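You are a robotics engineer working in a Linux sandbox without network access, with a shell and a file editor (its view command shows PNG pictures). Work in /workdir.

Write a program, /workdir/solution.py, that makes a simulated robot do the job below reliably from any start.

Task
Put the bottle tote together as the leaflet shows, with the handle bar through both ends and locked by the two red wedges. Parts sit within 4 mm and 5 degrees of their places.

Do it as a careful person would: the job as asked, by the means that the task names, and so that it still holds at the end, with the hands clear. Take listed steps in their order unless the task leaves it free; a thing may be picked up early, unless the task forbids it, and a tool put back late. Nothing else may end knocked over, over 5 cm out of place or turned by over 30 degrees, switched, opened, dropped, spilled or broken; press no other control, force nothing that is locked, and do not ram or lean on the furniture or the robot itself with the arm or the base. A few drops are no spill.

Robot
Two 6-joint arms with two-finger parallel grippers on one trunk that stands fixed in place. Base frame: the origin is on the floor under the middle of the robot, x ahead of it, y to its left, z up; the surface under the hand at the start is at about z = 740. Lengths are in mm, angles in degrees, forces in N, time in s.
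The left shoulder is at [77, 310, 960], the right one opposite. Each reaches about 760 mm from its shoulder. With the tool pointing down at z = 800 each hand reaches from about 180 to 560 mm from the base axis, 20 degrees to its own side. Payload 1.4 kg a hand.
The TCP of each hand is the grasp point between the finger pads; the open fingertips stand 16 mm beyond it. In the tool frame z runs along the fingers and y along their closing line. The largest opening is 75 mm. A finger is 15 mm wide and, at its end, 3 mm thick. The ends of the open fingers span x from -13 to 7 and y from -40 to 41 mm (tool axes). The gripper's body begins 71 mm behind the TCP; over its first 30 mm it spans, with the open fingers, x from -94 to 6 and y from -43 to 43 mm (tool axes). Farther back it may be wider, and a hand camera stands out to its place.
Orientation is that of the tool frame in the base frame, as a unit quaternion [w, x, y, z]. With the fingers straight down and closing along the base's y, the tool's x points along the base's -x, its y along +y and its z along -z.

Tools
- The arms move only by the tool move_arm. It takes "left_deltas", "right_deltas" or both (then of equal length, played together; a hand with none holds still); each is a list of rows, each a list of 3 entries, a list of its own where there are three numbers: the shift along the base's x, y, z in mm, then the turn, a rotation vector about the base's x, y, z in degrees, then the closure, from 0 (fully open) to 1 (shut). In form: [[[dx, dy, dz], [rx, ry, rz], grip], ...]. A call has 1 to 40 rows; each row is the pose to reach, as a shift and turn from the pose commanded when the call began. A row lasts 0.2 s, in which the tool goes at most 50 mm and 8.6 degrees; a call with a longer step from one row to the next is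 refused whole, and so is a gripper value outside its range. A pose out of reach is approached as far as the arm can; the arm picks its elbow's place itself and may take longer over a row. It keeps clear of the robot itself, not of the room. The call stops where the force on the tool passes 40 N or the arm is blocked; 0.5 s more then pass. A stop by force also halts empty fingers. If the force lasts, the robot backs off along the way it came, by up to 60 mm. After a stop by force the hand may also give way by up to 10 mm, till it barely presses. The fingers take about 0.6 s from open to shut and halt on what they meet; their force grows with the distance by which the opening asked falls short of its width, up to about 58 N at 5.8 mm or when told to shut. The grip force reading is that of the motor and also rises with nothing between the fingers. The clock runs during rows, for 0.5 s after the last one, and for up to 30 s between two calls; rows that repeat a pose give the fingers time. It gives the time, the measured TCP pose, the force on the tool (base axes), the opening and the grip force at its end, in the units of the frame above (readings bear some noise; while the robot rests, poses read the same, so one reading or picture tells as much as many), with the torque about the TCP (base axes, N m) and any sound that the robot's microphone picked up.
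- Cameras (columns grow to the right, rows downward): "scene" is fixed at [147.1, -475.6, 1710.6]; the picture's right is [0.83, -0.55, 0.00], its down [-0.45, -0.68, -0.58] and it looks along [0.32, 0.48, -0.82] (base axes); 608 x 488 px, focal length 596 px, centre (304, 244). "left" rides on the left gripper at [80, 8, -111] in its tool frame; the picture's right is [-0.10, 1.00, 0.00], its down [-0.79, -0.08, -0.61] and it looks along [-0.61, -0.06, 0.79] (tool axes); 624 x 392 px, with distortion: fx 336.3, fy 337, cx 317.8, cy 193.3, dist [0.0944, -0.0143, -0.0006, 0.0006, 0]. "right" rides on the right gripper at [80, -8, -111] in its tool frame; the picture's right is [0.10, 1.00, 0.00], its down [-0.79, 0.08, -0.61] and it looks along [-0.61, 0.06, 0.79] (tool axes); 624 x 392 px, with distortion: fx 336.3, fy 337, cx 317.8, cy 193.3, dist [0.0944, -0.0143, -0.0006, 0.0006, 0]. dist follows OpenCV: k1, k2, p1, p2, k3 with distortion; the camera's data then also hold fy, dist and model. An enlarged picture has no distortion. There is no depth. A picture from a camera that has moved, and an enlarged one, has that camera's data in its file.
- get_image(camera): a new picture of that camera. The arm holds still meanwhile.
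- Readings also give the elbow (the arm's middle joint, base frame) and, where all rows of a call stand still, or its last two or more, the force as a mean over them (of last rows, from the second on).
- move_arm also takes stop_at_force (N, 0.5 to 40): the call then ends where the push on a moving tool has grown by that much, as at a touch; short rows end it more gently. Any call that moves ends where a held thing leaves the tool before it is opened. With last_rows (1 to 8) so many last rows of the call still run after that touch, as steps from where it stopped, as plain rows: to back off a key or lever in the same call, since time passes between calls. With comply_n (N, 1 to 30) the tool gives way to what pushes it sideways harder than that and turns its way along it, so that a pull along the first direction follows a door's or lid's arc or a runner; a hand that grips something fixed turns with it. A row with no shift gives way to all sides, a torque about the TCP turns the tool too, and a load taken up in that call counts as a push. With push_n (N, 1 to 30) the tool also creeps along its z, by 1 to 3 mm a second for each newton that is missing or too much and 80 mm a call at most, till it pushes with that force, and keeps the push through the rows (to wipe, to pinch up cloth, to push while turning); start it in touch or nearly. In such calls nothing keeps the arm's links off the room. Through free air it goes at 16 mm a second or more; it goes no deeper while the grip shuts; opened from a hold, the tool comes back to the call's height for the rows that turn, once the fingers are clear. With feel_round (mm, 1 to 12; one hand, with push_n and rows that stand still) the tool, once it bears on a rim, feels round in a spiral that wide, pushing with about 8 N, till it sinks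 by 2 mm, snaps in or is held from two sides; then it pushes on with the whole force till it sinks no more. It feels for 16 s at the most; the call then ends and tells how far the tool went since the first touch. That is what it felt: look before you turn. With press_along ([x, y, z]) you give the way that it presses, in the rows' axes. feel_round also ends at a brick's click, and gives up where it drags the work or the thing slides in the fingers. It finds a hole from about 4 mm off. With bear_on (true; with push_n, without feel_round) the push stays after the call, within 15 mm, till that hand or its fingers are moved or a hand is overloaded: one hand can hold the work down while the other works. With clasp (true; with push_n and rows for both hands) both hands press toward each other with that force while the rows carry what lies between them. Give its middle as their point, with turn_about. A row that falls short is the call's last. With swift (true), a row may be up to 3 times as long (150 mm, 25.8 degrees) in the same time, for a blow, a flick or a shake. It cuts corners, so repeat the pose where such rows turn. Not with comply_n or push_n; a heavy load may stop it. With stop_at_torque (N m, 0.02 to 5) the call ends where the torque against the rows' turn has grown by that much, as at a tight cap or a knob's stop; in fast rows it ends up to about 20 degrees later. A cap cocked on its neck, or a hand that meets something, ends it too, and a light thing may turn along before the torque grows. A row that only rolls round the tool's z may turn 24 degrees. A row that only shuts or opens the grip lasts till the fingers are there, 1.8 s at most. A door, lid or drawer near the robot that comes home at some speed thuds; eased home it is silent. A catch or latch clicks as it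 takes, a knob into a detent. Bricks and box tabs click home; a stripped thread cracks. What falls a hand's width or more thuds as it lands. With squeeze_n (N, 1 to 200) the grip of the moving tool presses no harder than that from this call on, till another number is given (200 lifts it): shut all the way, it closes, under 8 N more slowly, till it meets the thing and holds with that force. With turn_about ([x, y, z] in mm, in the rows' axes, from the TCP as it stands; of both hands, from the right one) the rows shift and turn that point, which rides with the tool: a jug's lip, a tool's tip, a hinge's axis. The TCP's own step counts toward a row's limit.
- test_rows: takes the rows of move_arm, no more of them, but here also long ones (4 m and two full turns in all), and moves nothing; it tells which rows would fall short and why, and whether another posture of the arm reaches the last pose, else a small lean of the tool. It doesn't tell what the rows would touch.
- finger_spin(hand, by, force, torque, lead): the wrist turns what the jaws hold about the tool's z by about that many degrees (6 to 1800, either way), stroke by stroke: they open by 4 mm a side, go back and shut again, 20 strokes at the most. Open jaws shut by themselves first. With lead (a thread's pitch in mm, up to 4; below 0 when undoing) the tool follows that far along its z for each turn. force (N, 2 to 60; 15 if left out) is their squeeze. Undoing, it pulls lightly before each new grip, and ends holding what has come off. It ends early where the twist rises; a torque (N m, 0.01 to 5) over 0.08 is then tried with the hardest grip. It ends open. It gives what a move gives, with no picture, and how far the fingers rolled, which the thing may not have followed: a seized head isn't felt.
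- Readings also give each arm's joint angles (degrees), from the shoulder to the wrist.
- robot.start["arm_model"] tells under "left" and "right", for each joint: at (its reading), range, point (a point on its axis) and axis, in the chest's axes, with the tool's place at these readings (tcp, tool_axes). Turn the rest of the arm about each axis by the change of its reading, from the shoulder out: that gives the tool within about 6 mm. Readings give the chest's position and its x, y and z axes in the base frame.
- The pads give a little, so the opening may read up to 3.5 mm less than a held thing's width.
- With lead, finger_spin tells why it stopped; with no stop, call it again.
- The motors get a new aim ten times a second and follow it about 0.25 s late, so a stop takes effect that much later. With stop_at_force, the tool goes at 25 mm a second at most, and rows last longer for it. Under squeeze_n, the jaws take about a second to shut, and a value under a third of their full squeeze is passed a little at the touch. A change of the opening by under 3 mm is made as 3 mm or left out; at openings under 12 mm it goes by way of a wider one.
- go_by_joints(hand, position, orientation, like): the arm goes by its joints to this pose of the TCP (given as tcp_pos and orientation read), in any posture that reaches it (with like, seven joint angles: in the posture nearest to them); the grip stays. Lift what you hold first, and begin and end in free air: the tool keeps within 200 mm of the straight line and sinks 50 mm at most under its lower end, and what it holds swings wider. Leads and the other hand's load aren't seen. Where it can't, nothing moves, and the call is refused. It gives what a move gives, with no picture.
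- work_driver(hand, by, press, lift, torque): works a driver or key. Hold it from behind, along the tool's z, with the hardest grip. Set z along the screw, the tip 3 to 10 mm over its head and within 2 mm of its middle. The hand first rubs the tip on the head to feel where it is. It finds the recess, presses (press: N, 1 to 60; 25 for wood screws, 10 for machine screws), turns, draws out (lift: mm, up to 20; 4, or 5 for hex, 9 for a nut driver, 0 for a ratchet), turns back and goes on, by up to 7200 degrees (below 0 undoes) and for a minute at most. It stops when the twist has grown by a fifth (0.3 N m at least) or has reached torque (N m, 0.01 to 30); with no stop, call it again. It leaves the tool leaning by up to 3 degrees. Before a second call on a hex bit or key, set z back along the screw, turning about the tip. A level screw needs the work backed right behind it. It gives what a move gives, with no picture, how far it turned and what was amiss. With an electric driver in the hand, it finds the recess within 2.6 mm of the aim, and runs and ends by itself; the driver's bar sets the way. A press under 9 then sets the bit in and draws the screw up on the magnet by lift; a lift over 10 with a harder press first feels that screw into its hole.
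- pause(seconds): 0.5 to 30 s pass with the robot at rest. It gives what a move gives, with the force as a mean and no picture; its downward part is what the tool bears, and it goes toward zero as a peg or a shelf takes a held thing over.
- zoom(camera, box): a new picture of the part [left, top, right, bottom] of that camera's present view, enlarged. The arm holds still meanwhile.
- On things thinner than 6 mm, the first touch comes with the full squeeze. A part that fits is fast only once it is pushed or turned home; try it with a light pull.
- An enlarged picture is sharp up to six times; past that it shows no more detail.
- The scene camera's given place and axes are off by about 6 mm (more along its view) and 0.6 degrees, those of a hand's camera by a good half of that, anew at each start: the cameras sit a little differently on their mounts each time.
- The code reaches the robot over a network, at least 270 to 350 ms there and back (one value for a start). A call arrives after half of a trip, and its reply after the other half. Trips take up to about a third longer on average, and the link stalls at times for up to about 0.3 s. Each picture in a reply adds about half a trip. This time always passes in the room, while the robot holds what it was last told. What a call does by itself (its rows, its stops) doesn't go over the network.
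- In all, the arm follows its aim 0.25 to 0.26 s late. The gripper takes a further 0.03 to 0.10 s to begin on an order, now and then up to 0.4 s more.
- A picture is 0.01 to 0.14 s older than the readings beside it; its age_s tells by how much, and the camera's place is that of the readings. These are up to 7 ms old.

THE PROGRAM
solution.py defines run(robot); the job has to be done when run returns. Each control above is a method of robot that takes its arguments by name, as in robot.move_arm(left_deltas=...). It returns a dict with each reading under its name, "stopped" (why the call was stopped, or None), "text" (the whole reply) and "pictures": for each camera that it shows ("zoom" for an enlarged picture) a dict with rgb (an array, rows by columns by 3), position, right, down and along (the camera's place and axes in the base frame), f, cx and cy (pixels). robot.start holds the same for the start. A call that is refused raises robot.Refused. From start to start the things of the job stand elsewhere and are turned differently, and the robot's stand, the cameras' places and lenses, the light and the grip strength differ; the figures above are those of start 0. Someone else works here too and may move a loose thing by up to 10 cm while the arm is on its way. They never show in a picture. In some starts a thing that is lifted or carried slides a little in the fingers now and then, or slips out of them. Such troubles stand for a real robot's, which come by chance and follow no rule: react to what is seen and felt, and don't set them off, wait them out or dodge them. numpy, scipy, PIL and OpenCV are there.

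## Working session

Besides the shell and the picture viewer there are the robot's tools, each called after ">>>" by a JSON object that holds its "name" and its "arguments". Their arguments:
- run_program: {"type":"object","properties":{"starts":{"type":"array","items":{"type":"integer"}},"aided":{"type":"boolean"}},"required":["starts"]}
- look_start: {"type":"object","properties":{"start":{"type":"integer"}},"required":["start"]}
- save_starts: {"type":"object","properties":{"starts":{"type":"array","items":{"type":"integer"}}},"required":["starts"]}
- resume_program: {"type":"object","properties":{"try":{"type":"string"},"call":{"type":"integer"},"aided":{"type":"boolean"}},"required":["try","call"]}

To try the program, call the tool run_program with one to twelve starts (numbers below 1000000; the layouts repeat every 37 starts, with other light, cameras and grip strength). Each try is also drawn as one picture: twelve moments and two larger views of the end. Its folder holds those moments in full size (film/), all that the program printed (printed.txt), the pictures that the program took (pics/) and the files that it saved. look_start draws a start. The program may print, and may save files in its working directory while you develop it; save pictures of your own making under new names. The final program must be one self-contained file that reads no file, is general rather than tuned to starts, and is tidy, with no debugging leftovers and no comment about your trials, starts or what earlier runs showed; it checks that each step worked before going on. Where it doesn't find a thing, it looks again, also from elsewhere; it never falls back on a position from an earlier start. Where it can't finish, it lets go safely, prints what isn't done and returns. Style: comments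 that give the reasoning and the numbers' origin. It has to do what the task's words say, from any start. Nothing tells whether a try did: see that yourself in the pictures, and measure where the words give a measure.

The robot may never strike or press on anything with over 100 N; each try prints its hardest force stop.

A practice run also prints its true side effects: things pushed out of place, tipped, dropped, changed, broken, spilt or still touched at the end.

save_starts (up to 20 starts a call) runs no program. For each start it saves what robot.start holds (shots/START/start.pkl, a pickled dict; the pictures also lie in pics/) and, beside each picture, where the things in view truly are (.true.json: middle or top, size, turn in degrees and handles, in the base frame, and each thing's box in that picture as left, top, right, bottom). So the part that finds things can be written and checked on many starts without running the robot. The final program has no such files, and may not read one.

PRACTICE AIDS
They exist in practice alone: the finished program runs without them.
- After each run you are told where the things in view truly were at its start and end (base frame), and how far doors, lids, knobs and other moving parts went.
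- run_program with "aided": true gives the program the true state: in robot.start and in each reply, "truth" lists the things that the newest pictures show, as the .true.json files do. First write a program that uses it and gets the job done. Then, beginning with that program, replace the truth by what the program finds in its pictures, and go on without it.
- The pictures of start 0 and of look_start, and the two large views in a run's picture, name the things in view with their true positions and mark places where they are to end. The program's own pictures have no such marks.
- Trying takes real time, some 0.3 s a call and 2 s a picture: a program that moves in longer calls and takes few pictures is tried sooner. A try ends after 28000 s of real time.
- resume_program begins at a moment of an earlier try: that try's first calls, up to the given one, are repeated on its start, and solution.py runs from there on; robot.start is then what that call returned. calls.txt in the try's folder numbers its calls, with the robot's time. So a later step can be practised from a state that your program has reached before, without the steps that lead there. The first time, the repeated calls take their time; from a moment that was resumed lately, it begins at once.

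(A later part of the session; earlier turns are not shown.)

```bash
cd /workdir && cat src/40_arm.py && sed -n 1,300p src/70_work.py
```

```text
class Trouble(Exception):
    """A step didn't go as planned; the caller takes stock and tries again."""


class Stopped(Trouble):
    """The robot has broken off a move."""


class NoWay(Trouble):
    """No move has been found that takes the hand where it should go."""


class DeadEnd(Exception):
    """There is nothing left to try."""


class Arm(Frame):
    """One arm.  As a frame it is the true pose of the tool in the world.

    The readings are up to 6 degrees off.  Most of that is explained by constant errors, which a Kalman
    filter learns from the pictures of the hand's camera; the rest holds only near the last picture."""

    OFFSETS, SHOULDER, MOUNT, REST = slice(0, 6), slice(6, 9), slice(9, 15), slice(15, 21)
    SPREAD = np.r_[0.8, 0.6, 1, 3, 1.5, 3, 12, 6, 6, [3.5] * 3, [0.4] * 3, [1.6] * 3, [0.4] * 3]
    LEVERS = np.array([8, 8, 6, 4, 3.5, 3])  # about how many mm the hand and its load move per degree of a joint
    # Measured between aims and readings: a joint gives by so many degrees per N m of a load, and its friction
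    # leaves it so many degrees behind.
    GIVE = np.array([0.8, 0.8, 0.9, 5.5, 5.5, 5.5])
    FRICTION = np.array([0.12, 0.34, 0.36, 0.36, 0.25, 0.25])

    def __init__(self, robot, side, stand):
        super().__init__(pivot=(0, 0, -100))
        self.robot, self.side, self.stand = robot, side, stand
        self.errors, self.cover = np.zeros(21), np.diag(self.SPREAD ** 2)
        self.load, self.reading = None, None
        self.drag = np.zeros(6)  # from -1 to 1: the way that each joint last moved
        self.lag = np.zeros(6)   # by how much the joints fall short beyond what give and friction explain
        self._read(robot.start)
        self.aim, self.wanted, self.asked = self.reading, self.angles, self.opening
        picture = robot.start["pictures"][side]
        self.mount = inv(self.reading) @ placement(picture)
        self.camera = Camera(side, self.mount, self, picture)
        self.bodies = [Body(side, solid, parent=self) for solid in FINGERS + [PALM] + LIMBS]
        self.refresh()
        self.sighted = False  # whether its camera has been placed by a picture since the last long move

    def _read(self, reply):
        w, x, y, z = reply[self.side + "_orientation"]
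        self.reading = pose(reply[self.side + "_tcp_pos"], Rotation.from_quat([x, y, z, w]).as_matrix())
        self.opening = reply[self.side + "_opening"]
        # The joint readings are given to a tenth of a degree only; the pose gives the angles more finely.
        self.angles = angles_for(SHOULDERS[self.side], self.reading)
        if np.isnan(self.angles).any():
            swing, shoulder, _, elbow, pitch, yaw, roll = reply[self.side + "_joint angles"]
            self.angles = np.array([-swing, shoulder, elbow - 90, pitch, yaw - 90, -roll])

    @property
    def empty(self):
        """Whether the fingers have got to where they were told; any part holds them off by 4.5 mm or more."""
        return abs(self.opening - self.asked) < 3

    def refresh(self):
        self.T = self.links(self.angles)[-1]
        self.camera.local = moved(self.mount, self.errors[self.MOUNT])
        for body, (_, T) in zip(self.bodies, self.shape(self.angles, self.opening)):
            body.T = T

    def links(self, angles, errors=None):
        """True poses of the joints and the tool for angles as read."""
        errors = self.errors if errors is None else errors
        shoulder = SHOULDERS[self.side] + errors[self.SHOULDER]
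        poses = [self.stand @ T for T in chain(shoulder, angles + errors[self.OFFSETS])]
        return poses[:-1] + [poses[-1] @ pose(*errors[self.REST].reshape(2, 3))]

    def angles_for(self, T):
        """The angles that would be read with the tool truly at T."""
        T = inv(self.stand) @ T @ inv(pose(*self.errors[self.REST].reshape(2, 3)))
        return angles_for(SHOULDERS[self.side] + self.errors[self.SHOULDER], T) - self.errors[self.OFFSETS]

    def shape(self, angles, opening):
        poses = self.links(angles)
        return hand_at(poses[-1], opening) + list(zip(LIMBS, poses[1:4]))

    def _view_slopes(self):
        """How the camera moves, as a step of this frame, per unit of each error."""
        now, *nudged = [self.links(self.angles, errors)[-1] @ moved(self.mount, errors[self.MOUNT])
                        for errors in self.errors + 0.01 * np.eye(22, 21, -1)]
        return np.array([step_between(now, T, self.centre) for T in nudged]).T / 0.01

    def doubt(self):
        """The covariance of the camera's pose as the filter expects it, as a step of this frame."""
        slopes = self._view_slopes()
        return slopes @ self.cover @ slopes.T

    def learn(self, cover):
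        """Take in that a fit has put the camera where it is now, with this covariance."""
        seen, load = self.camera.T, self.load and self.load.T
        self.refresh()
        slopes = self._view_slopes()
        prior = slopes @ self.cover @ slopes.T
        gain = self.cover @ slopes.T @ inv(prior)
        self.cover = self.cover - gain @ (prior - cover) @ gain.T
        for _ in range(3):
            self.errors = self.errors + gain @ step_between(self.camera.T, seen, self.centre)
            self.refresh()
        if self.load:
            self.load.T = load
        self._forget(6)
        self.sighted = True

    def distrust(self, factor):
        """The pictures put the hand much farther off than the filter expects."""
        self.cover[self.REST, self.REST] += np.diag(factor * self.SPREAD[self.REST]) ** 2

    def _forget(self, travel):
        """What the model misses is alike over about 200 mm of travel."""
        keep = np.ones(21)
        keep[self.REST] = np.exp(-travel / 200)
        self.cover = self.cover * np.outer(keep, keep) + np.diag((1 - keep ** 2) * self.SPREAD ** 2)
        return keep

    def aim_for(self, angles):
        """The command with which the soft joints come to rest at these angles."""
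        return chain(SHOULDERS[self.side], angles + self.sag(angles) + self.FRICTION * self.drag + self.lag)[-1]

    def move(self, angles=(), opening=None, rest=0):
        """Run through the joint angles, one to a row; then stay for rest rows."""
        self.asked = self.asked if opening is None else opening
        if np.isnan(angles).any():
            raise Trouble(f"the {self.side} arm can't reach there")
        aims = [self.aim]
        for last, row in zip([self.angles, *angles], angles):
            self.drag += (np.sign(row - last) - self.drag) * (1 - np.exp(-np.abs(row - last) / 0.25))
            self.wanted = row
            aim = self.aim_for(row)
            step = step_between(aims[-1], aim)
            # A row may go 50 mm and 8.6 degrees.
            aims += between(aims[-1], aim, 1 + int(max(np.linalg.norm(step[:3]) / 45, np.linalg.norm(step[3:]) / 8)))
        aims = aims[1:] + [aims[-1]] * rest
        for batch in np.array_split(aims, 1 + (len(aims) - 1) // 40):
            steps = [step_between(self.aim, aim).round(3).tolist() for aim in batch]
            rows = [[step[:3], step[3:], float(np.clip(1 - self.asked / WIDE_OPEN, 0, 1))] for step in steps]
            try:
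                reply = self.robot.move_arm(**{self.side + "_deltas": rows})
            except self.robot.Refused as refusal:
                raise Trouble(f"a move of the {self.side} arm was refused: {refusal}") from refusal
            before, self.aim = self.angles, batch[-1]
            self._read(reply)
            travel = np.linalg.norm((self.angles - before) * self.LEVERS)
            self.errors = self.errors * self._forget(travel)
            self.sighted &= travel < 1
            self.refresh()
            if reply["stopped"] or "out of reach" in reply["text"]:
                # The command now stands about where the arm does.
                self.aim, self.lag = self.reading, np.zeros(6)
            if self.load and self.empty:
                self.load.lost = True
                self.let_go()
                raise Trouble("the part slipped out of the fingers")
            if reply["stopped"] or "out of reach" in reply["text"]:
                raise Stopped(f"the {self.side} arm was stopped: {reply['stopped'] or 'out of reach'}")

    @property
    def strayed(self):
        """Whether the hand is well beyond the 6 mm and 1.5 degrees by which it may miss its goal in free air."""
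        return np.linalg.norm(step_between(self.links(self.wanted)[-1], self.T) * (1, 1, 1, 5, 5, 5)) > 16

    def fly(self, rows, opening):
        """Move through what should be free air."""
        rows, self.lag = np.array([self.angles, *rows]), np.zeros(6)
        if self.strayed:
            # Nothing holds the hand off, so the robot's command isn't where the sum of all rows would put it.
            self.aim = self.aim_for(self.angles)
        try:
            self.move(rows[1:], opening, rest=2)
        except Stopped:
            self.retrace(rows)
            raise
        if self.strayed:
            self.retrace(rows, len(rows))
            raise Trouble(f"the {self.side} arm didn't get where it was sent")

    def retrace(self, rows, commanded=0):
        """Go back along the rows, of which so many were commanded, till the hand is off whatever it has met."""
        reached = np.linalg.norm((rows - self.angles) * self.LEVERS, axis=1).argmin()
        self.move(rows[max(reached - 5, 0):max(reached + 1, commanded)][::-1], rest=2)

    def slide(self, poses, pace=6, rest=1):
        """Take the tool on straight lines through true poses, at pace mm a row."""
        path = [self.T]
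        for T in poses:
            step = step_between(path[-1], T)
            path += between(path[-1], T, 1 + int(np.linalg.norm(step * (1, 1, 1, 2, 2, 2)) / pace))
        self.move(self.angles_for(np.array(path[1:])), rest=rest)

    def sag(self, angles):
        """How far the joints give under the load."""
        if not self.load:
            return 0
        poses = chain(np.zeros(3), angles)
        middle = apply(poses[-1] @ self.load.local, self.load.solid.filling.mean(0))
        levers = [np.cross(middle - T[:3, 3], Z) @ T[:3, :3] @ axis for T, axis in zip(poses, JOINT_AXES)]
        return self.GIVE * levers * self.load.solid.weight / 1000

    def allow_for_lag(self, share=0.25):
        """After a move through free air: the next one will fall short in much the same way."""
        self.lag = np.clip(self.lag + share * (self.wanted - self.angles), -0.8, 0.8)

    @contextmanager
    def imagined_at(self, angles):
        real, self.angles = self.angles, angles
        self.refresh()
        yield
        self.angles = real
        self.refresh()

    def hold(self, part):
        self.load = part
        part.ride_on(self)

    def let_go(self):
        if self.load.parent is self:
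            self.load.ride_on(None)
        self.load = None


# ---------------------------------------------------------------------------
# The work.
# ---------------------------------------------------------------------------

MISHAPS = (Trouble, ValueError)  # the latter is numpy's, should a fit or a plan ever degenerate


class Assembly(Bench):
    """Plans, does and checks one step after another till the leaflet's jobs are done."""

    def __init__(self, robot):
        super().__init__(robot)
        self.grasps, self.missing = {}, set()  # the grasps of each solid; the parts that a search hasn't found

    # -- planning -------------------------------------------------------------

    def ways_to_take(self, job, part):
        """Straight up and, where the arm is too short for that, with the part rolled over by the closing fingers.
        One that is in its joints isn't lifted, but may be stood upright by them."""
        without = self.obstacles(part)
        obstacles = (self.obstacles(), without)
        if job.holds(part):
            righting = self.to_seat(part, job) * (0, 0, 0, 1, 1, 0)
            return [Action(part, [moved(part.T, share * righting, part.centre)], obstacles, (22, 11), share)
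                    for share in (0, 0.5, 1)]
        actions = []
        for roll in (0, 7, -7, 14, -14, 21, -21, 28, -28, 35, -35):
            T = moved(part.T, np.r_[0, 0, 0, roll * part.T[:3, 0]], part.centre)
            T = shifted(T, Z * (bottom(part.solid, part.T) - bottom(part.solid, T)))
            if roll and (part.solid not in (RAIL, BAR) or without.gap([(part.solid, shifted(T, 2 * Z))], 1) < -1):
                continue
            lift = next((lift for lift in (25, 35, 50, 70, 100)
                         if without.gap([(part.solid, shifted(T, lift * Z))], 12) >= 12), 130)
            path = [shifted(T, Z * lift * share) for share in (0, 0.5, 1)]
            actions.append(Action(part, path, obstacles, (22, 11), abs(roll) / 7))
        return actions

    def ways_to_drag(self, part):
        """The straight ways along which the part can slide that end where it has the most and the best grasps."""
        without, actions = self.obstacles(part), []
        obstacles = (self.obstacles(), without)
        grasps = [self.grasps[part.solid]] + ([Grasps.in_notches(part.solid)] if part.solid in NOTCHES else [])

        def free(T):
            return without.gap([(part.solid, shifted(T, 3 * Z))], 1) > -1

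        for heading in Rotation.from_euler("Z", np.arange(0, 360, 15)[:, None], degrees=True).apply(X):
            path = list(takewhile(free, (shifted(part.T, mm * heading) for mm in range(0, 161, 10))))
            for count in range(len(path), 2, -5):
                *_, end = takewhile(free, (shifted(path[count - 1], -mm * Z) for mm in range(0, 100, 3)))
                take = Action(part, [shifted(end, 3 * Z), shifted(end, 40 * Z)], obstacles, (22,), 0)
                ease = sum(np.exp(-Options(arm, kind, [take]).guess / 3).sum() for arm in self.arms for kind in grasps)
                actions.append(Action(part, path[:count], obstacles, (0,), count / 5 - 2 * np.log(ease + 1e-3)))
        return sorted(actions, key=lambda action: action.cost)[:12]

    def ways_to_put(self, job, part):
        """All of the job's ways; for a part that is already in its joints, only those on which it is."""
        without, actions = self.obstacles(part), []
        for way in [way for way in job.ways if way.holds(part)] or job.ways:
            with_part = Obstacles(without.placed + [(job.solid, way.at(way.stop))])
            path = [way.at(left) for left in way.stations(way.stop, way.start, 25)]
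            actions.append(Action(part, path, (with_part, without), (16, 9), way.cost, way))
        return actions

    def plan(self, job, parts, holder=None):
        """The next grip towards the job's end: (grip,) to take a part up or put it in, or two and their meeting."""
        if job.solid not in self.grasps:
            self.grasps[job.solid] = Grasps.of(job.solid)
        grasps, best = self.grasps[job.solid].shunning(job.failed), (np.inf, None)
        for part in parts:
            to_put = self.ways_to_put(job, part)
            putting = [Options(arm, grasps, to_put) for arm in self.arms]
            if holder:
                held = Grasps.held_by(holder).shunning(job.failed)
                firsts = [held.grip(holder, 0, 0)]
                if not held.inside:
                    grip = Options(holder, held, to_put, degrees=0.5, mm=-1).grip(0)
                    best = (grip.cost, (grip,))
            else:
                to_take = self.ways_to_take(job, part)
                taking = [Options(arm, grasps, to_take) for arm in self.arms]
                for pair in zip(taking, putting):
                    cost, grip = one_hand_plan(*pair, best[0])
                    best = (cost, (grip,)) if grip else best
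            # Below this cost no relay could be cheaper; and a part in its joints is only pushed home.
            if best[0] > HANDOVER_COST + (4 if holder else 8) and not job.holds(part):
                if not holder:
                    if job.solid in NOTCHES:
                        notches = Grasps.in_notches(job.solid).shunning(job.failed)
                        taking += [Options(arm, notches, to_take[:1], mm=0.3) for arm in self.arms]
                    firsts = [grip for options in taking for grip in options.shortlist(36)]
                lasts = [grip for options in putting for grip in options.shortlist(16)]
                plain = RANDOM.permutation(np.flatnonzero(grasps.costs < 0.3))[:16]
                spares = [grasps.grip(arm, index, 1) for arm in self.arms for index in plain]
                cost, relay = relay_plan(job.solid, firsts, lasts, spares, self.obstacles(part), best[0])
                best = (cost, relay if holder else relay[:1]) if relay else best
        return best[1] if np.isfinite(best[0]) else None

    # -- taking ---------------------------------------------------------------

    def in_fingers(self, arm, scale=1):
        return doubt_about(arm.T, IN_FINGERS * scale ** 2, arm.load.centre)

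    def see_load(self, arms, around=None, scale=1.5, thorough=True):
        """Measure how the first arm's load lies in its fingers."""
        arm, part, believed = arms[0], arms[0].load, arms[0].load.local
        around = ball(part.centre, part.solid.radius + 30) if around is None else around
        if not self.shown(part, self.look(arms, around, part, self.in_fingers(arm, scale), thorough)):
            part.local = believed
            raise Trouble(f"the {part.name} can't be made out in the hand")

    def see_load_from_aside(self, arm):
        """With the other hand's camera too, from up to three places.  A load that none of them shows is lost."""
        for attempt in range(3):
            watcher = self.post_watcher(arm, [arm.angles], arm.angles, arm.load.centre, elsewhere=attempt > 0)
            with suppress(Trouble):
                return self.see_load([arm, *watcher])
        arm.load.lost = True
        raise Trouble(f"the {arm.load.name} can't be made out in the hand")

    def check_grasp(self, arm, grasp, room):
        """room: how far the hand's body may be from where the planned grasp puts it."""
        if np.abs(apply(inv(arm.load.local), PALM.corners) - apply(grasp, PALM.corners)).max() > room:
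            raise Trouble(f"the {arm.load.name} has slid in the fingers")

    def reach_for(self, grip, part, hand, arms, spread):
        """Look at the part from where the hand stands back, and go in to hand, the tool's pose in the part's frame."""
        arm, believed = grip.arm, part.T
        around = np.vstack([ball(apply(part.T, hand[:3, 3]), 100), apply(part.T, part.solid.corners)])
        fit = self.look(arms, around, part, spread, thorough=True)
        if not self.shown(part, fit):
            part.T = believed
            # One wedge may hide the other, which is then taken where it was last seen.
            hidden = sum(len(Marks(view, self.bodies, [part]).owner) for view in fit.views) < 6
            if part.parent or not (hidden and arm.sighted):
                part.lost = part.parent is None
                raise Trouble(f"the {part.name} isn't where it was")
        if np.abs(misplacement(part, believed)).max() > 12:
            raise Trouble(f"the {part.name} has moved")
        for by in (grip.back - 8, 12, 0, 0):
            goal = backed(part.T @ hand, by)
            if np.linalg.norm(step_between(arm.T, goal)[:3]) > 1.2:
                arm.slide([goal], pace=8)
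                arm.allow_for_lag()

    def go_to(self, grip):
        """Bring the hand to the beginning of an action on a part that lies about."""
        arm, part, hand = grip.arm, grip.action.part, grip.action.path[0] @ grip.grasp
        self.park(self.other(arm))
        self.travel(arm, arm.angles_for(backed(hand, grip.back)), grip.opening)
        self.reach_for(grip, part, inv(part.T) @ hand, [arm], LYING)

    def shut(self, grip, part):
        """Take hold, and check by the opening that it is the part that is between the fingers."""
        arm = grip.arm
        # Told to shut, or to go 6 mm farther than they can, the fingers press with their full force.
        arm.move(opening=grip.width + 7 if grip.inside else 0, rest=3)
        if arm.empty or not -4.5 < arm.opening - grip.width < 3.5:
            opening = arm.opening
            self.withdraw(grip)
            raise Trouble(f"the fingers shut to {opening:.0f} mm on a width of {grip.width:.0f} mm")
        part.T = arm.T @ inv(grip.grasp)
        arm.hold(part)

    def withdraw(self, grip, right_by=np.zeros(3)):
        """Take the strain off the arm, open the fingers and draw them back.

        right_by: the way that the barely open fingertips go first, to stand a leaning part upright."""
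        arm = grip.arm
        if arm.load:
            arm.let_go()
        arm.lag = np.zeros(6)
        arm.move([arm.angles], rest=1)
        if np.linalg.norm(right_by) > 3:
            arm.move(opening=grip.width + 7, rest=2)
            # Swinging about the wrist takes no more reach.
            wrist = arm.links(arm.angles)[3][:3, 3]
            lever = arm.T[:3, 3] - wrist
            turn = np.degrees(np.cross(lever, right_by) / (lever @ lever))
            arm.slide([moved(arm.T, np.r_[0, 0, 0, turn], wrist)], pace=3, rest=2)
        arm.move(opening=grip.opening, rest=2)
        clear = next((by for by in np.arange(grip.back, 0, -8) if leeway(arm.angles_for(backed(arm.T, by))) > 0), 0)
        arm.slide([backed(arm.T, clear)], pace=8)

    def take_up(self, grip):
        """Lift a part and see that it has come along: one that slips now falls back and is caught higher up."""
        arm, part, lift = grip.arm, grip.action.part, grip.action.path[-1][2, 3] - grip.action.path[0][2, 3]
        self.go_to(grip)
        self.shut(grip, part)
        if not lift:
            return
        ground = part.T
        arm.slide([shifted(arm.T, lift * Z)])
        try:
            self.see_load([arm])
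            self.check_grasp(arm, grip.grasp, 14)
        except Trouble:
            part.local = inv(grip.grasp)
            self.see_load_from_aside(arm)
        risen = bottom(part.solid, part.T) - bottom(part.solid, ground)
        if risen < lift / 2:
            # It is still in its holder, where it can safely be let go.
            arm.slide([shifted(arm.T, (ground @ inv(part.local) - arm.T)[2, 3] * Z)])
            self.withdraw(grip)
            part.T = ground
            raise Trouble(f"the {part.name} has slid in the fingers")
        if risen < lift - 5:
            arm.slide([shifted(arm.T, (lift - risen) * Z)])

    def hand_over(self, giver, taker, meeting):
        """Pass the load to the other hand, with the part at the meeting's pose."""
        part, giver, taker = giver.arm.load, giver.in_the_air(), taker.in_the_air()
        self.park(taker.arm)
        self.travel(giver.arm, giver.arm.angles_for(meeting @ giver.grasp))
        # Face to face, both hands will see a plate edge-on; so the taker first has a look from the side.
        self.see_load_from_aside(giver.arm)
        self.check_grasp(giver.arm, giver.grasp, 14)
        self.travel(taker.arm, taker.arm.angles_for(backed(part.T @ taker.grasp)), taker.opening)
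        self.reach_for(taker, part, taker.grasp, self.arms, self.in_fingers(giver.arm))
        self.shut(taker, part)
        self.withdraw(giver)
        self.park(giver.arm)

    def lay_down(self, arm):
        """Put the load on the bare table in front of the board, as flat as the grasp allows.  Where there is no way
        there, as for a bar that is in its windows, it is set down on whatever is below it."""
        part, obstacles, actions = arm.load, self.obstacles(arm.load), []
        # A load that can't be made out may hang lower than is known.
        above, margin = (30 + part.solid.radius, 50) if part.lost else (30, Route.MARGIN)
        for upright, yaw, y in product(UPRIGHTS, (0, 45), (-240, -80, 80, 240)):
            T = pose(turn=yaw * Z) @ pose(turn=upright) @ pose(-part.solid.centre)
            height = -bottom(part.solid, T)
            T = shifted(T, (-195, y, TABLE.corners[:, 2].max() + height + 1))
            if obstacles.gap([(part.solid, T)], 1) > 0:
                actions.append(Action(part, [T, shifted(T, above * Z)], (obstacles, obstacles), (16,), height / 5))
        grip = Options(arm, Grasps.held_by(arm), actions).grip(0)
        with suppress(NoWay):
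            self.park(self.other(arm))
        with suppress(NoWay):
            if grip.action:
                self.travel(arm, arm.angles_for(grip.action.path[1] @ grip.grasp), margin=margin)
        depth = next((mm for mm in range(600) if obstacles.gap([(part.solid, shifted(part.T, -mm * Z))], 2) < 1), None)
        if depth is None:
            raise Trouble(f"there is no place to lay the {part.name} down")
        for goal in between(arm.T, shifted(arm.T, -depth * Z), 1 + depth // 16):
            arm.slide([goal])
            if arm.strayed:  # it has touched down
                break
        part.lost = True
        self.withdraw(grip)

    def drag(self, part):
        """Draw a part that can't be grasped to where it can, with the shut fingertips pressed on its top."""
        actions, tips = self.ways_to_drag(part), Grasps.on_top(part)
        grips = [grip for arm in self.arms if actions for grip in Options(arm, tips, actions).shortlist(1)]
        if grips:
            grip = min(grips, key=lambda grip: grip.cost)
            arm, path = grip.arm, grip.action.path
            self.go_to(grip)
            part.lost = True
            # 10 mm beyond the touch, the soft arm presses with some 2 N.  That and the friction bend it aside
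            # by as much again, so the command is made to lead the fingertips.
            start, lead = arm.T, np.zeros(3)
            for T, down in [(path[0], 6), (path[0], 10)] + [(T, 13) for T in path + path[-1:]]:
                goal = shifted(start, T[:3, 3] - path[0][:3, 3])
                arm.move(np.linspace(arm.wanted, arm.angles_for(shifted(goal, lead - down * Z)), 4)[1:], rest=1)
                lead = np.clip(lead + 0.8 * (goal - arm.T)[:3, 3] * (1, 1, 0), -30, 30)
            arm.slide([shifted(goal, 8 * Z)])
            self.withdraw(grip)
        part.lost = True

    # -- putting in -----------------------------------------------------------

    def mate(self, solid, point):
        """The piece of the tote that has a joint at the point."""
        return min((body for body in [self.floor] + [job.part for job in self.jobs] if body and body.solid is solid),
                   key=lambda body: np.linalg.norm(body.centre - point))

    def drift(self, job):
        """The shift and yaw that take the job's seat to where its mates really are."""
        middle, rows, offsets = job.seats[0][:3, 3], [0.1 * np.eye(3)], [np.zeros(3)]
        for solid, point, axes in job.joints:
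            mate = self.mate(solid, point)
            seats = next((other.seats for other in self.jobs if other.part is mate), [np.eye(4)])
            seat = max(seats, key=lambda seat: seat[:3, 0] @ mate.T[:3, 0])
            offset = apply(mate.T @ inv(seat), point) - point
            rows.append([[*axis[:2], np.radians(np.cross(point - middle, axis)[2])] for axis in axes])
            offsets.append(np.dot(axes, offset))
        x, y, yaw = np.linalg.lstsq(np.vstack(rows), np.concatenate(offsets), rcond=None)[0]
        return moved(np.eye(4), np.array([x, y, 0, 0, 0, yaw]), middle)

    def put_in(self, job, grip):
        """Take the load to its seat, let go, and see whether it sits there on its own."""
        arm, way, part = grip.arm, grip.action.way, grip.arm.load
        if not way.holds(part):
            self.park(self.other(arm))
            self.travel(arm, arm.angles_for(way.at(way.start) @ grip.grasp))
        insertion = Insertion(self, job, arm, way)
        try:
            insertion.run()
```

```bash
cd /workdir && sed -n 300,575p src/70_work.py; cat dev/lg.sh; cat dev/t41.py
```

```text
            insertion.run()
        except Trouble:
            with suppress(Trouble):
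                if arm.load:
                    insertion.retreat()
            raise
        seat, across = self.drift(job) @ way.seat, arm.T[:3, 1]
        pinched = apply(inv(part.local), 10 * Z)
        self.withdraw(grip, across * (across @ (apply(seat, pinched) - apply(part.T, pinched))))
        fit = self.look(insertion.arms, insertion.around(0), part, doubt((1.5, 1.5, 1 + way.stop), 2))
        part.lost = not (self.shown(part, fit) and self.sits(part, job))
        # The parts before it may have been disturbed.
        for other in self.jobs:
            if other.part and not self.sits(other.part, other):
                other.part.lost = True

    def sits(self, part, job):
        """Within 3 mm and 3.5 degrees, which leaves some of the 4 and 5 allowed for what the pictures may be off.
        Twice that will do while a hand holds the next part, which may be making this one lean."""
        step = self.to_seat(part, job) / (2 if self.holder else 1)
        return part.parent is None and np.linalg.norm(step[:3]) < 3 and np.linalg.norm(step[3:]) < 3.5

    def loose(self, job):
        return [part for part in self.parts if part.solid is job.solid and part not in self.seated]

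    def take_stock(self):
        """Search for what is lost and tick off what is in its place; the first job that isn't done, if any."""
        for part in self.parts:
            # A loaded hand can't search and hides much, so only the tote's own parts are looked for meanwhile.
            urgent = not self.holder or any(job.part is part for job in self.jobs)
            if part.lost and urgent and part not in self.missing and not self.find(part):
                self.missing.add(part)
        for job in self.jobs:
            job.part = next((part for part in self.bodies if part.solid is job.solid and self.sits(part, job)), None)
        job = next((job for job in self.jobs if not job.part), None)
        # What hid a missing part may have gone into the tote by the time that it is needed.
        if job and not self.holder and all(part.lost for part in self.loose(job)):
            if not any(map(self.find, self.loose(job))):
                raise DeadEnd(f"the {job.name} is nowhere to be seen")
        return job

    def step(self, job, upset):
        """Take up, pass on or put in a part for the job.  upset: the last step went wrong."""
        holder, loose = self.holder, [part for part in self.loose(job) if not part.lost]
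        if holder and holder.load not in loose:
            return self.lay_down(holder)
        if holder and upset:
            self.see_load_from_aside(holder)
        parts = [holder.load] if holder else list(filter(job.holds, loose)) or loose
        plan = self.plan(job, parts, holder)
        if not plan:
            print(f"there is no grasp that gets the {job.name} to its place")
            return self.lay_down(holder) if holder else self.drag(parts[RANDOM.integers(len(parts))])
        try:
            if not holder:
                self.take_up(*plan)
            elif len(plan) == 1:
                self.put_in(job, *plan)
            else:
                self.hand_over(*plan)
        except Trouble:
            if not any(part.lost for part in parts):
                job.failed.append(plan[:2][-1].grasp)
            raise

    def inspect(self):
        """Look the finished tote over from both sides."""
        for arm in self.arms:
            self.park(self.other(arm))
            self.overview(arm, 100 * Z)

    def assemble(self):
        """Work till all jobs are done and a last look has found them so."""
        steps, surveyed, inspected, upset = Counter(), False, False, False
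        for _ in range(120):
            try:
                if not surveyed:
                    self.survey()
                    surveyed = True
                if upset:
                    self.follow_board()
                job = self.take_stock()
                if not job and inspected:
                    return
                steps[job] += 1
                if job and steps[job] > 16:  # a job takes two to four
                    raise DeadEnd(f"the {job.name} couldn't be put in")
                inspected = not job
                self.step(job, upset) if job else self.inspect()
                upset = False
            except MISHAPS as mishap:
                print(mishap)
                upset = True
        raise DeadEnd("too much went wrong")

    def leave(self):
        """Lay down whatever is still held and take both hands out of the way, in up to four tries."""
        for arm in 4 * sorted(self.arms, key=lambda arm: not arm.load):
            try:
                self.lay_down(arm) if arm.load else self.park(arm)
            except MISHAPS as mishap:
                print(mishap)


class Insertion:
    """Takes a held part along its way, looking after every step.

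    Each small move ends about 0.5 mm off by chance, and the joints allow 0.75 mm.  So the part is lined up
    just before each gate and tried; where it doesn't pass, it is lifted and tried again.  It is never dragged,
    as the parts that it meets stand loose.  The arm is so soft that a miss presses with 1 or 2 N only."""

    def __init__(self, assembly, job, arm, way):
        self.assembly, self.job, self.arm, self.way, self.part = assembly, job, arm, way, arm.load
        self.mates = list({assembly.mate(solid, point) for solid, point, _ in job.joints} - {assembly.floor})
        self.arms, self.watched = [arm], None  # those whose cameras look on, and the gate that they are set for
        self.grasp, self.misses, self.nudge = inv(self.part.local), 0, 0

    def around(self, left):
        """Points that take in the joints that the part is in or about to enter, and as much of it as is near them."""
        joints = np.array([point for _, point, _ in self.job.joints], float)
        gaps = self.part.solid.distance(apply(inv(self.way.at(left)), joints))
        joints = joints[gaps < gaps.min() + 80]
        corners, middle = apply(self.way.at(left), self.part.solid.corners), joints.mean(0)
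        return np.vstack([ball(point, 45) for point in joints] + [middle + np.clip(corners - middle, -110, 110)])

    def goal(self, left):
        return self.assembly.drift(self.job) @ self.way.at(left)

    @property
    def left(self):
        """The distance that the part's most backward corner still has to go."""
        about = -misplacement(self.part, self.goal(0)).mean(0) @ self.way.heading
        return about - (misplacement(self.part, self.goal(about)) @ self.way.heading).min()

    @property
    def lean(self):
        """How far the mates have been pushed along the way."""
        return (self.goal(0) - self.assembly.floor.T @ self.way.at(0))[:3, 3] @ self.way.heading

    @property
    def astray(self):
        """How far to the side of its way the part's leading end is."""
        heading, off = self.way.heading, misplacement(self.part, self.goal(self.left))
        ahead = apply(self.part.T, self.part.solid.corners) @ heading
        return np.abs((off - np.outer(off @ heading, heading))[ahead > ahead.max() - 22]).max()

    def measure(self, scale=0.4, thorough=False):
        """See how the part and its mates lie; from a second place if it can't be made out from the first."""
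        try:
            self.assembly.see_load(self.arms, self.around(self.left), scale, thorough)
        except Trouble:
            self.post_watcher(self.watched, elsewhere=True)
            self.assembly.see_load(self.arms, self.around(self.left))
        self.assembly.check_grasp(self.arm, self.grasp, 20)

    def advance(self, *stops, aside=np.zeros(3)):
        """Go along the way till these distances are left, one after another."""
        stations = [self.left]
        for stop in stops:
            stations += self.way.stations(stations[-1], stop, 5 if abs(stations[-1] - stop) > 15 else 2)[1:]
        self.arm.slide([shifted(self.goal(left), aside) @ inv(self.part.local) for left in stations[1:]])

    def retreat(self):
        """Get clear of the joints, so that the part can be gripped anew or tried again.  How it lies in the fingers
        may be misjudged, so the hand isn't steered by that but goes back as it came."""
        way, left = self.way, self.left
        hand, clear = inv(way.at(left)) @ self.arm.T, way.start if left < way.gates[0] else left + 10
        self.arm.slide([way.at(station) @ hand for station in way.stations(left, clear, 5)[1:]])

    def scatter(self):
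        """After a few misses the pictures are suspect, and the aim is scattered more and more."""
        return np.cross(self.way.heading, RANDOM.normal(size=3)) * min(0.12 * self.misses, 1.2)

    def post_watcher(self, gate, elsewhere=False):
        """Set the free hand to watch the gate, clear of the whole way that the working arm will go."""
        way, arm = self.way, self.arm

        def angles(left, by=0):
            return arm.angles_for(backed(way.at(left) @ inv(self.part.local), by))

        sweep = [angles(left) for left in way.stations(way.start, way.stop, 40)] + [angles(way.stop, BACK)]
        sweep, focus = [row for row in sweep if leeway(row) > -5], self.around(gate).mean(0)
        if leeway(angles(gate + 3)) > -5:
            self.arms = [arm] + self.assembly.post_watcher(arm, sweep, angles(gate + 3), focus, self.mates, elsewhere)
        self.watched = gate

    def circle(self, gate):
        """The floor stands firm in its frame, so a part may bear on it lightly and circle till it drops in."""
        share = np.linspace(0, 1, 34)
        radius = min(1.5 + 0.25 * self.misses, 3) * np.sin(np.pi * share)
        asides = radius[:, None] * np.c_[np.cos(25 * share), np.sin(25 * share), 0 * share]
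        lefts = gate + np.interp(share, (0, 0.12, 0.85, 1), (2, -2, -4, -6))
        self.arm.slide([shifted(self.goal(left), aside) @ inv(self.part.local) for left, aside in zip(lefts, asides)])

    def try_gate(self, gate):
        """Try up to three times, by the readings alone, to get 6 mm past a gate; else end 3 mm before it."""
        for _ in range(3):
            if self.astray > 1.5 or self.left < gate + 1.5:
                self.advance(gate + 3)
            if self.mates:
                self.advance(gate + 2, gate - 6, aside=self.scatter())
            else:
                self.circle(gate)
            if self.left < gate - 2.5:
                return
            self.misses += 1
        self.advance(gate + 3)

    def push_home(self):
        """Push a little beyond the stop; whether the part is there.  The more pushes it has withstood, the
        more of what seems to be left is put down to the pictures."""
        stop = self.way.stop
        if self.misses and self.left > stop + 3:
            self.advance(self.left + 3)
        self.advance(stop - min(3 + self.misses, 7), aside=self.scatter())
        self.measure()
        self.misses += 1
        return self.left < stop + min(1 + 0.75 * self.misses, 3.25)

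    def centre(self):
        """Bring the bar a step nearer to lying evenly in upright ends; whether it does.

        The least friction takes the ends' tops along by some 7 mm.  So the bar is first centred in the leaning
        ends and then drawn back together with them.  Where it sticks, it is nudged harder and harder."""
        before, near = self.left, min(1 + 0.06 * self.misses, 1.5)
        if abs(before) > near:
            self.advance(-self.nudge, 0)
        else:
            self.advance(self.lean)
        self.measure()
        self.misses += 1
        stuck = abs(before) > near and self.left / before > 0.5
        self.nudge = np.clip(self.nudge + 0.8 * self.left, -9, 9) if stuck else 0
        return abs(self.left) < near and abs(self.lean) < 1.5 * near

    def run(self):
        """Go up to each gate, try it till it is passed, and push home.  16 misses at one place end the attempt."""
        way, stage = self.way, None
        self.post_watcher(way.gates[-1] if self.left < way.gates[-1] + 100 else way.gates[0])
        self.measure(1.5, thorough=True)
        for _ in range(30):
            left, missed = self.left, self.misses
            gate = next((gate for gate in way.gates if gate < left + 2.5), None)
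            self.misses, stage = self.misses if gate == stage else 0, gate
            if self.misses > 15:
                break
            if gate is None:
                if not way.bottoms and self.watched:
                    # The bar's nose has come out behind the second end, where the watcher may not see it.
                    self.post_watcher(0)
                    self.measure()
                if self.push_home() if way.bottoms else self.centre():
                    return
                continue
            if abs(gate - self.watched) > 100:
                self.post_watcher(gate)
            if left > gate + 10:
                self.advance(max(gate + 5, left - 50))
                self.arm.allow_for_lag()
            else:
                self.try_gate(gate)
            # Six misses in a row are hardly chance: look from somewhere else.
            suspect = self.misses // 6 > missed // 6
            if suspect:
                self.post_watcher(gate, elsewhere=True)
            self.measure(1.5 if suspect else 0.4, thorough=suspect)
        raise Trouble(f"the {self.job.name} doesn't go in")


def run(robot):
    assembly = Assembly(robot)
    try:
        assembly.assemble()
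    except DeadEnd as reason:
        print(f"Not finished: {reason}.  Still to go in:", ", ".join(job.name for job in assembly.jobs if not job.part))
    assembly.leave()
#!/bin/bash
# lg.sh RUN FROM TO [width]
awk -F'[][ ]+' -v a=$2 -v b=$3 '$2>=a && $2<=b' /workdir/runs/$1/log.txt | sed 's/sd\[[^]]*\]//; s/  */ /g; s/^\[ *\([0-9]*\) *[0-9]*s r *[0-9]*\]/\1/' | cut -c1-${4:-170}
import pickle,sys,numpy as np
np.set_printoptions(precision=0,suppress=True,linewidth=200)
R=pickle.load(open(f'runs/{sys.argv[1]}/log.pkl','rb'))
for k in range(int(sys.argv[2]),int(sys.argv[3])+1):
    name,kw,r=R[k]
    if name!='move_arm': print(k,name); continue
    key=list(kw)[0]; s=key.split('_')[0]; rows=kw[key]
    print(k,s,len(rows),'rows; t',r['clock'],'tcp',r[s+'_tcp_pos'],'F',r[s+'_force'],'M',r[s+'_torque'],'open',r[s+'_opening'],'joints',r[s+'_joint angles'],r['stopped'])
    if len(sys.argv)>4: print('    ',' '.join(str(np.round(x[0]+x[1]).astype(int).tolist()) for x in rows[::max(1,len(rows)//12)]+rows[-1:]))
```

```bash
cd /workdir && ls runs/030_start67 | head -30; cat runs/030_start67/printed.txt | head -20; head -5 runs/030_start67/log.txt; grep -n "didn't get" runs/030_start67/log.txt
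```

```text
L208.jpg
L212.jpg
L222.jpg
L226.jpg
L232.jpg
L235.jpg
L242.jpg
L246.jpg
L253.jpg
L257.jpg
L261.jpg
L265.jpg
L269.jpg
L272.jpg
L278.jpg
L282.jpg
L290.jpg
L296.jpg
L303.jpg
L308.jpg
L312.jpg
L316.jpg
L321.jpg
L325.jpg
L329.jpg
L333.jpg
L339.jpg
L344.jpg
L352.jpg
L359.jpg
[200] the left arm didn't get where it was sent
[203] the left arm didn't get where it was sent
[208] the left arm can't reach there
[297] the right arm can't reach there
[198   565s r  436] long divider TAKE left long divider cost 4.2 act 0.5  at [-43.   0.  81.] z [0.0, 0.0, -1.0] x [-1.  0. -0.] open 30 back 60.0
[200   575s r  441] PRINT the left arm didn't get where it was sent
[201   575s r  443] long divider TAKE left long divider cost 5.2 act 1.0  at [-67.   0.  77.] z [-0.17, -0.0, -0.98] x [-1.   0.   0.2] open 30 back 60.0
[203   582s r  447] PRINT the left arm didn't get where it was sent
[204   582s r  450] long divider TAKE left long divider cost 7.2 act 0.5  at [-43.   0.  81.] z [0.0, 0.0, -1.0] x [-1.  0. -0.] open 30 back 45.0
2:[200   575s r  441] PRINT the left arm didn't get where it was sent
4:[203   582s r  447] PRINT the left arm didn't get where it was sent
```

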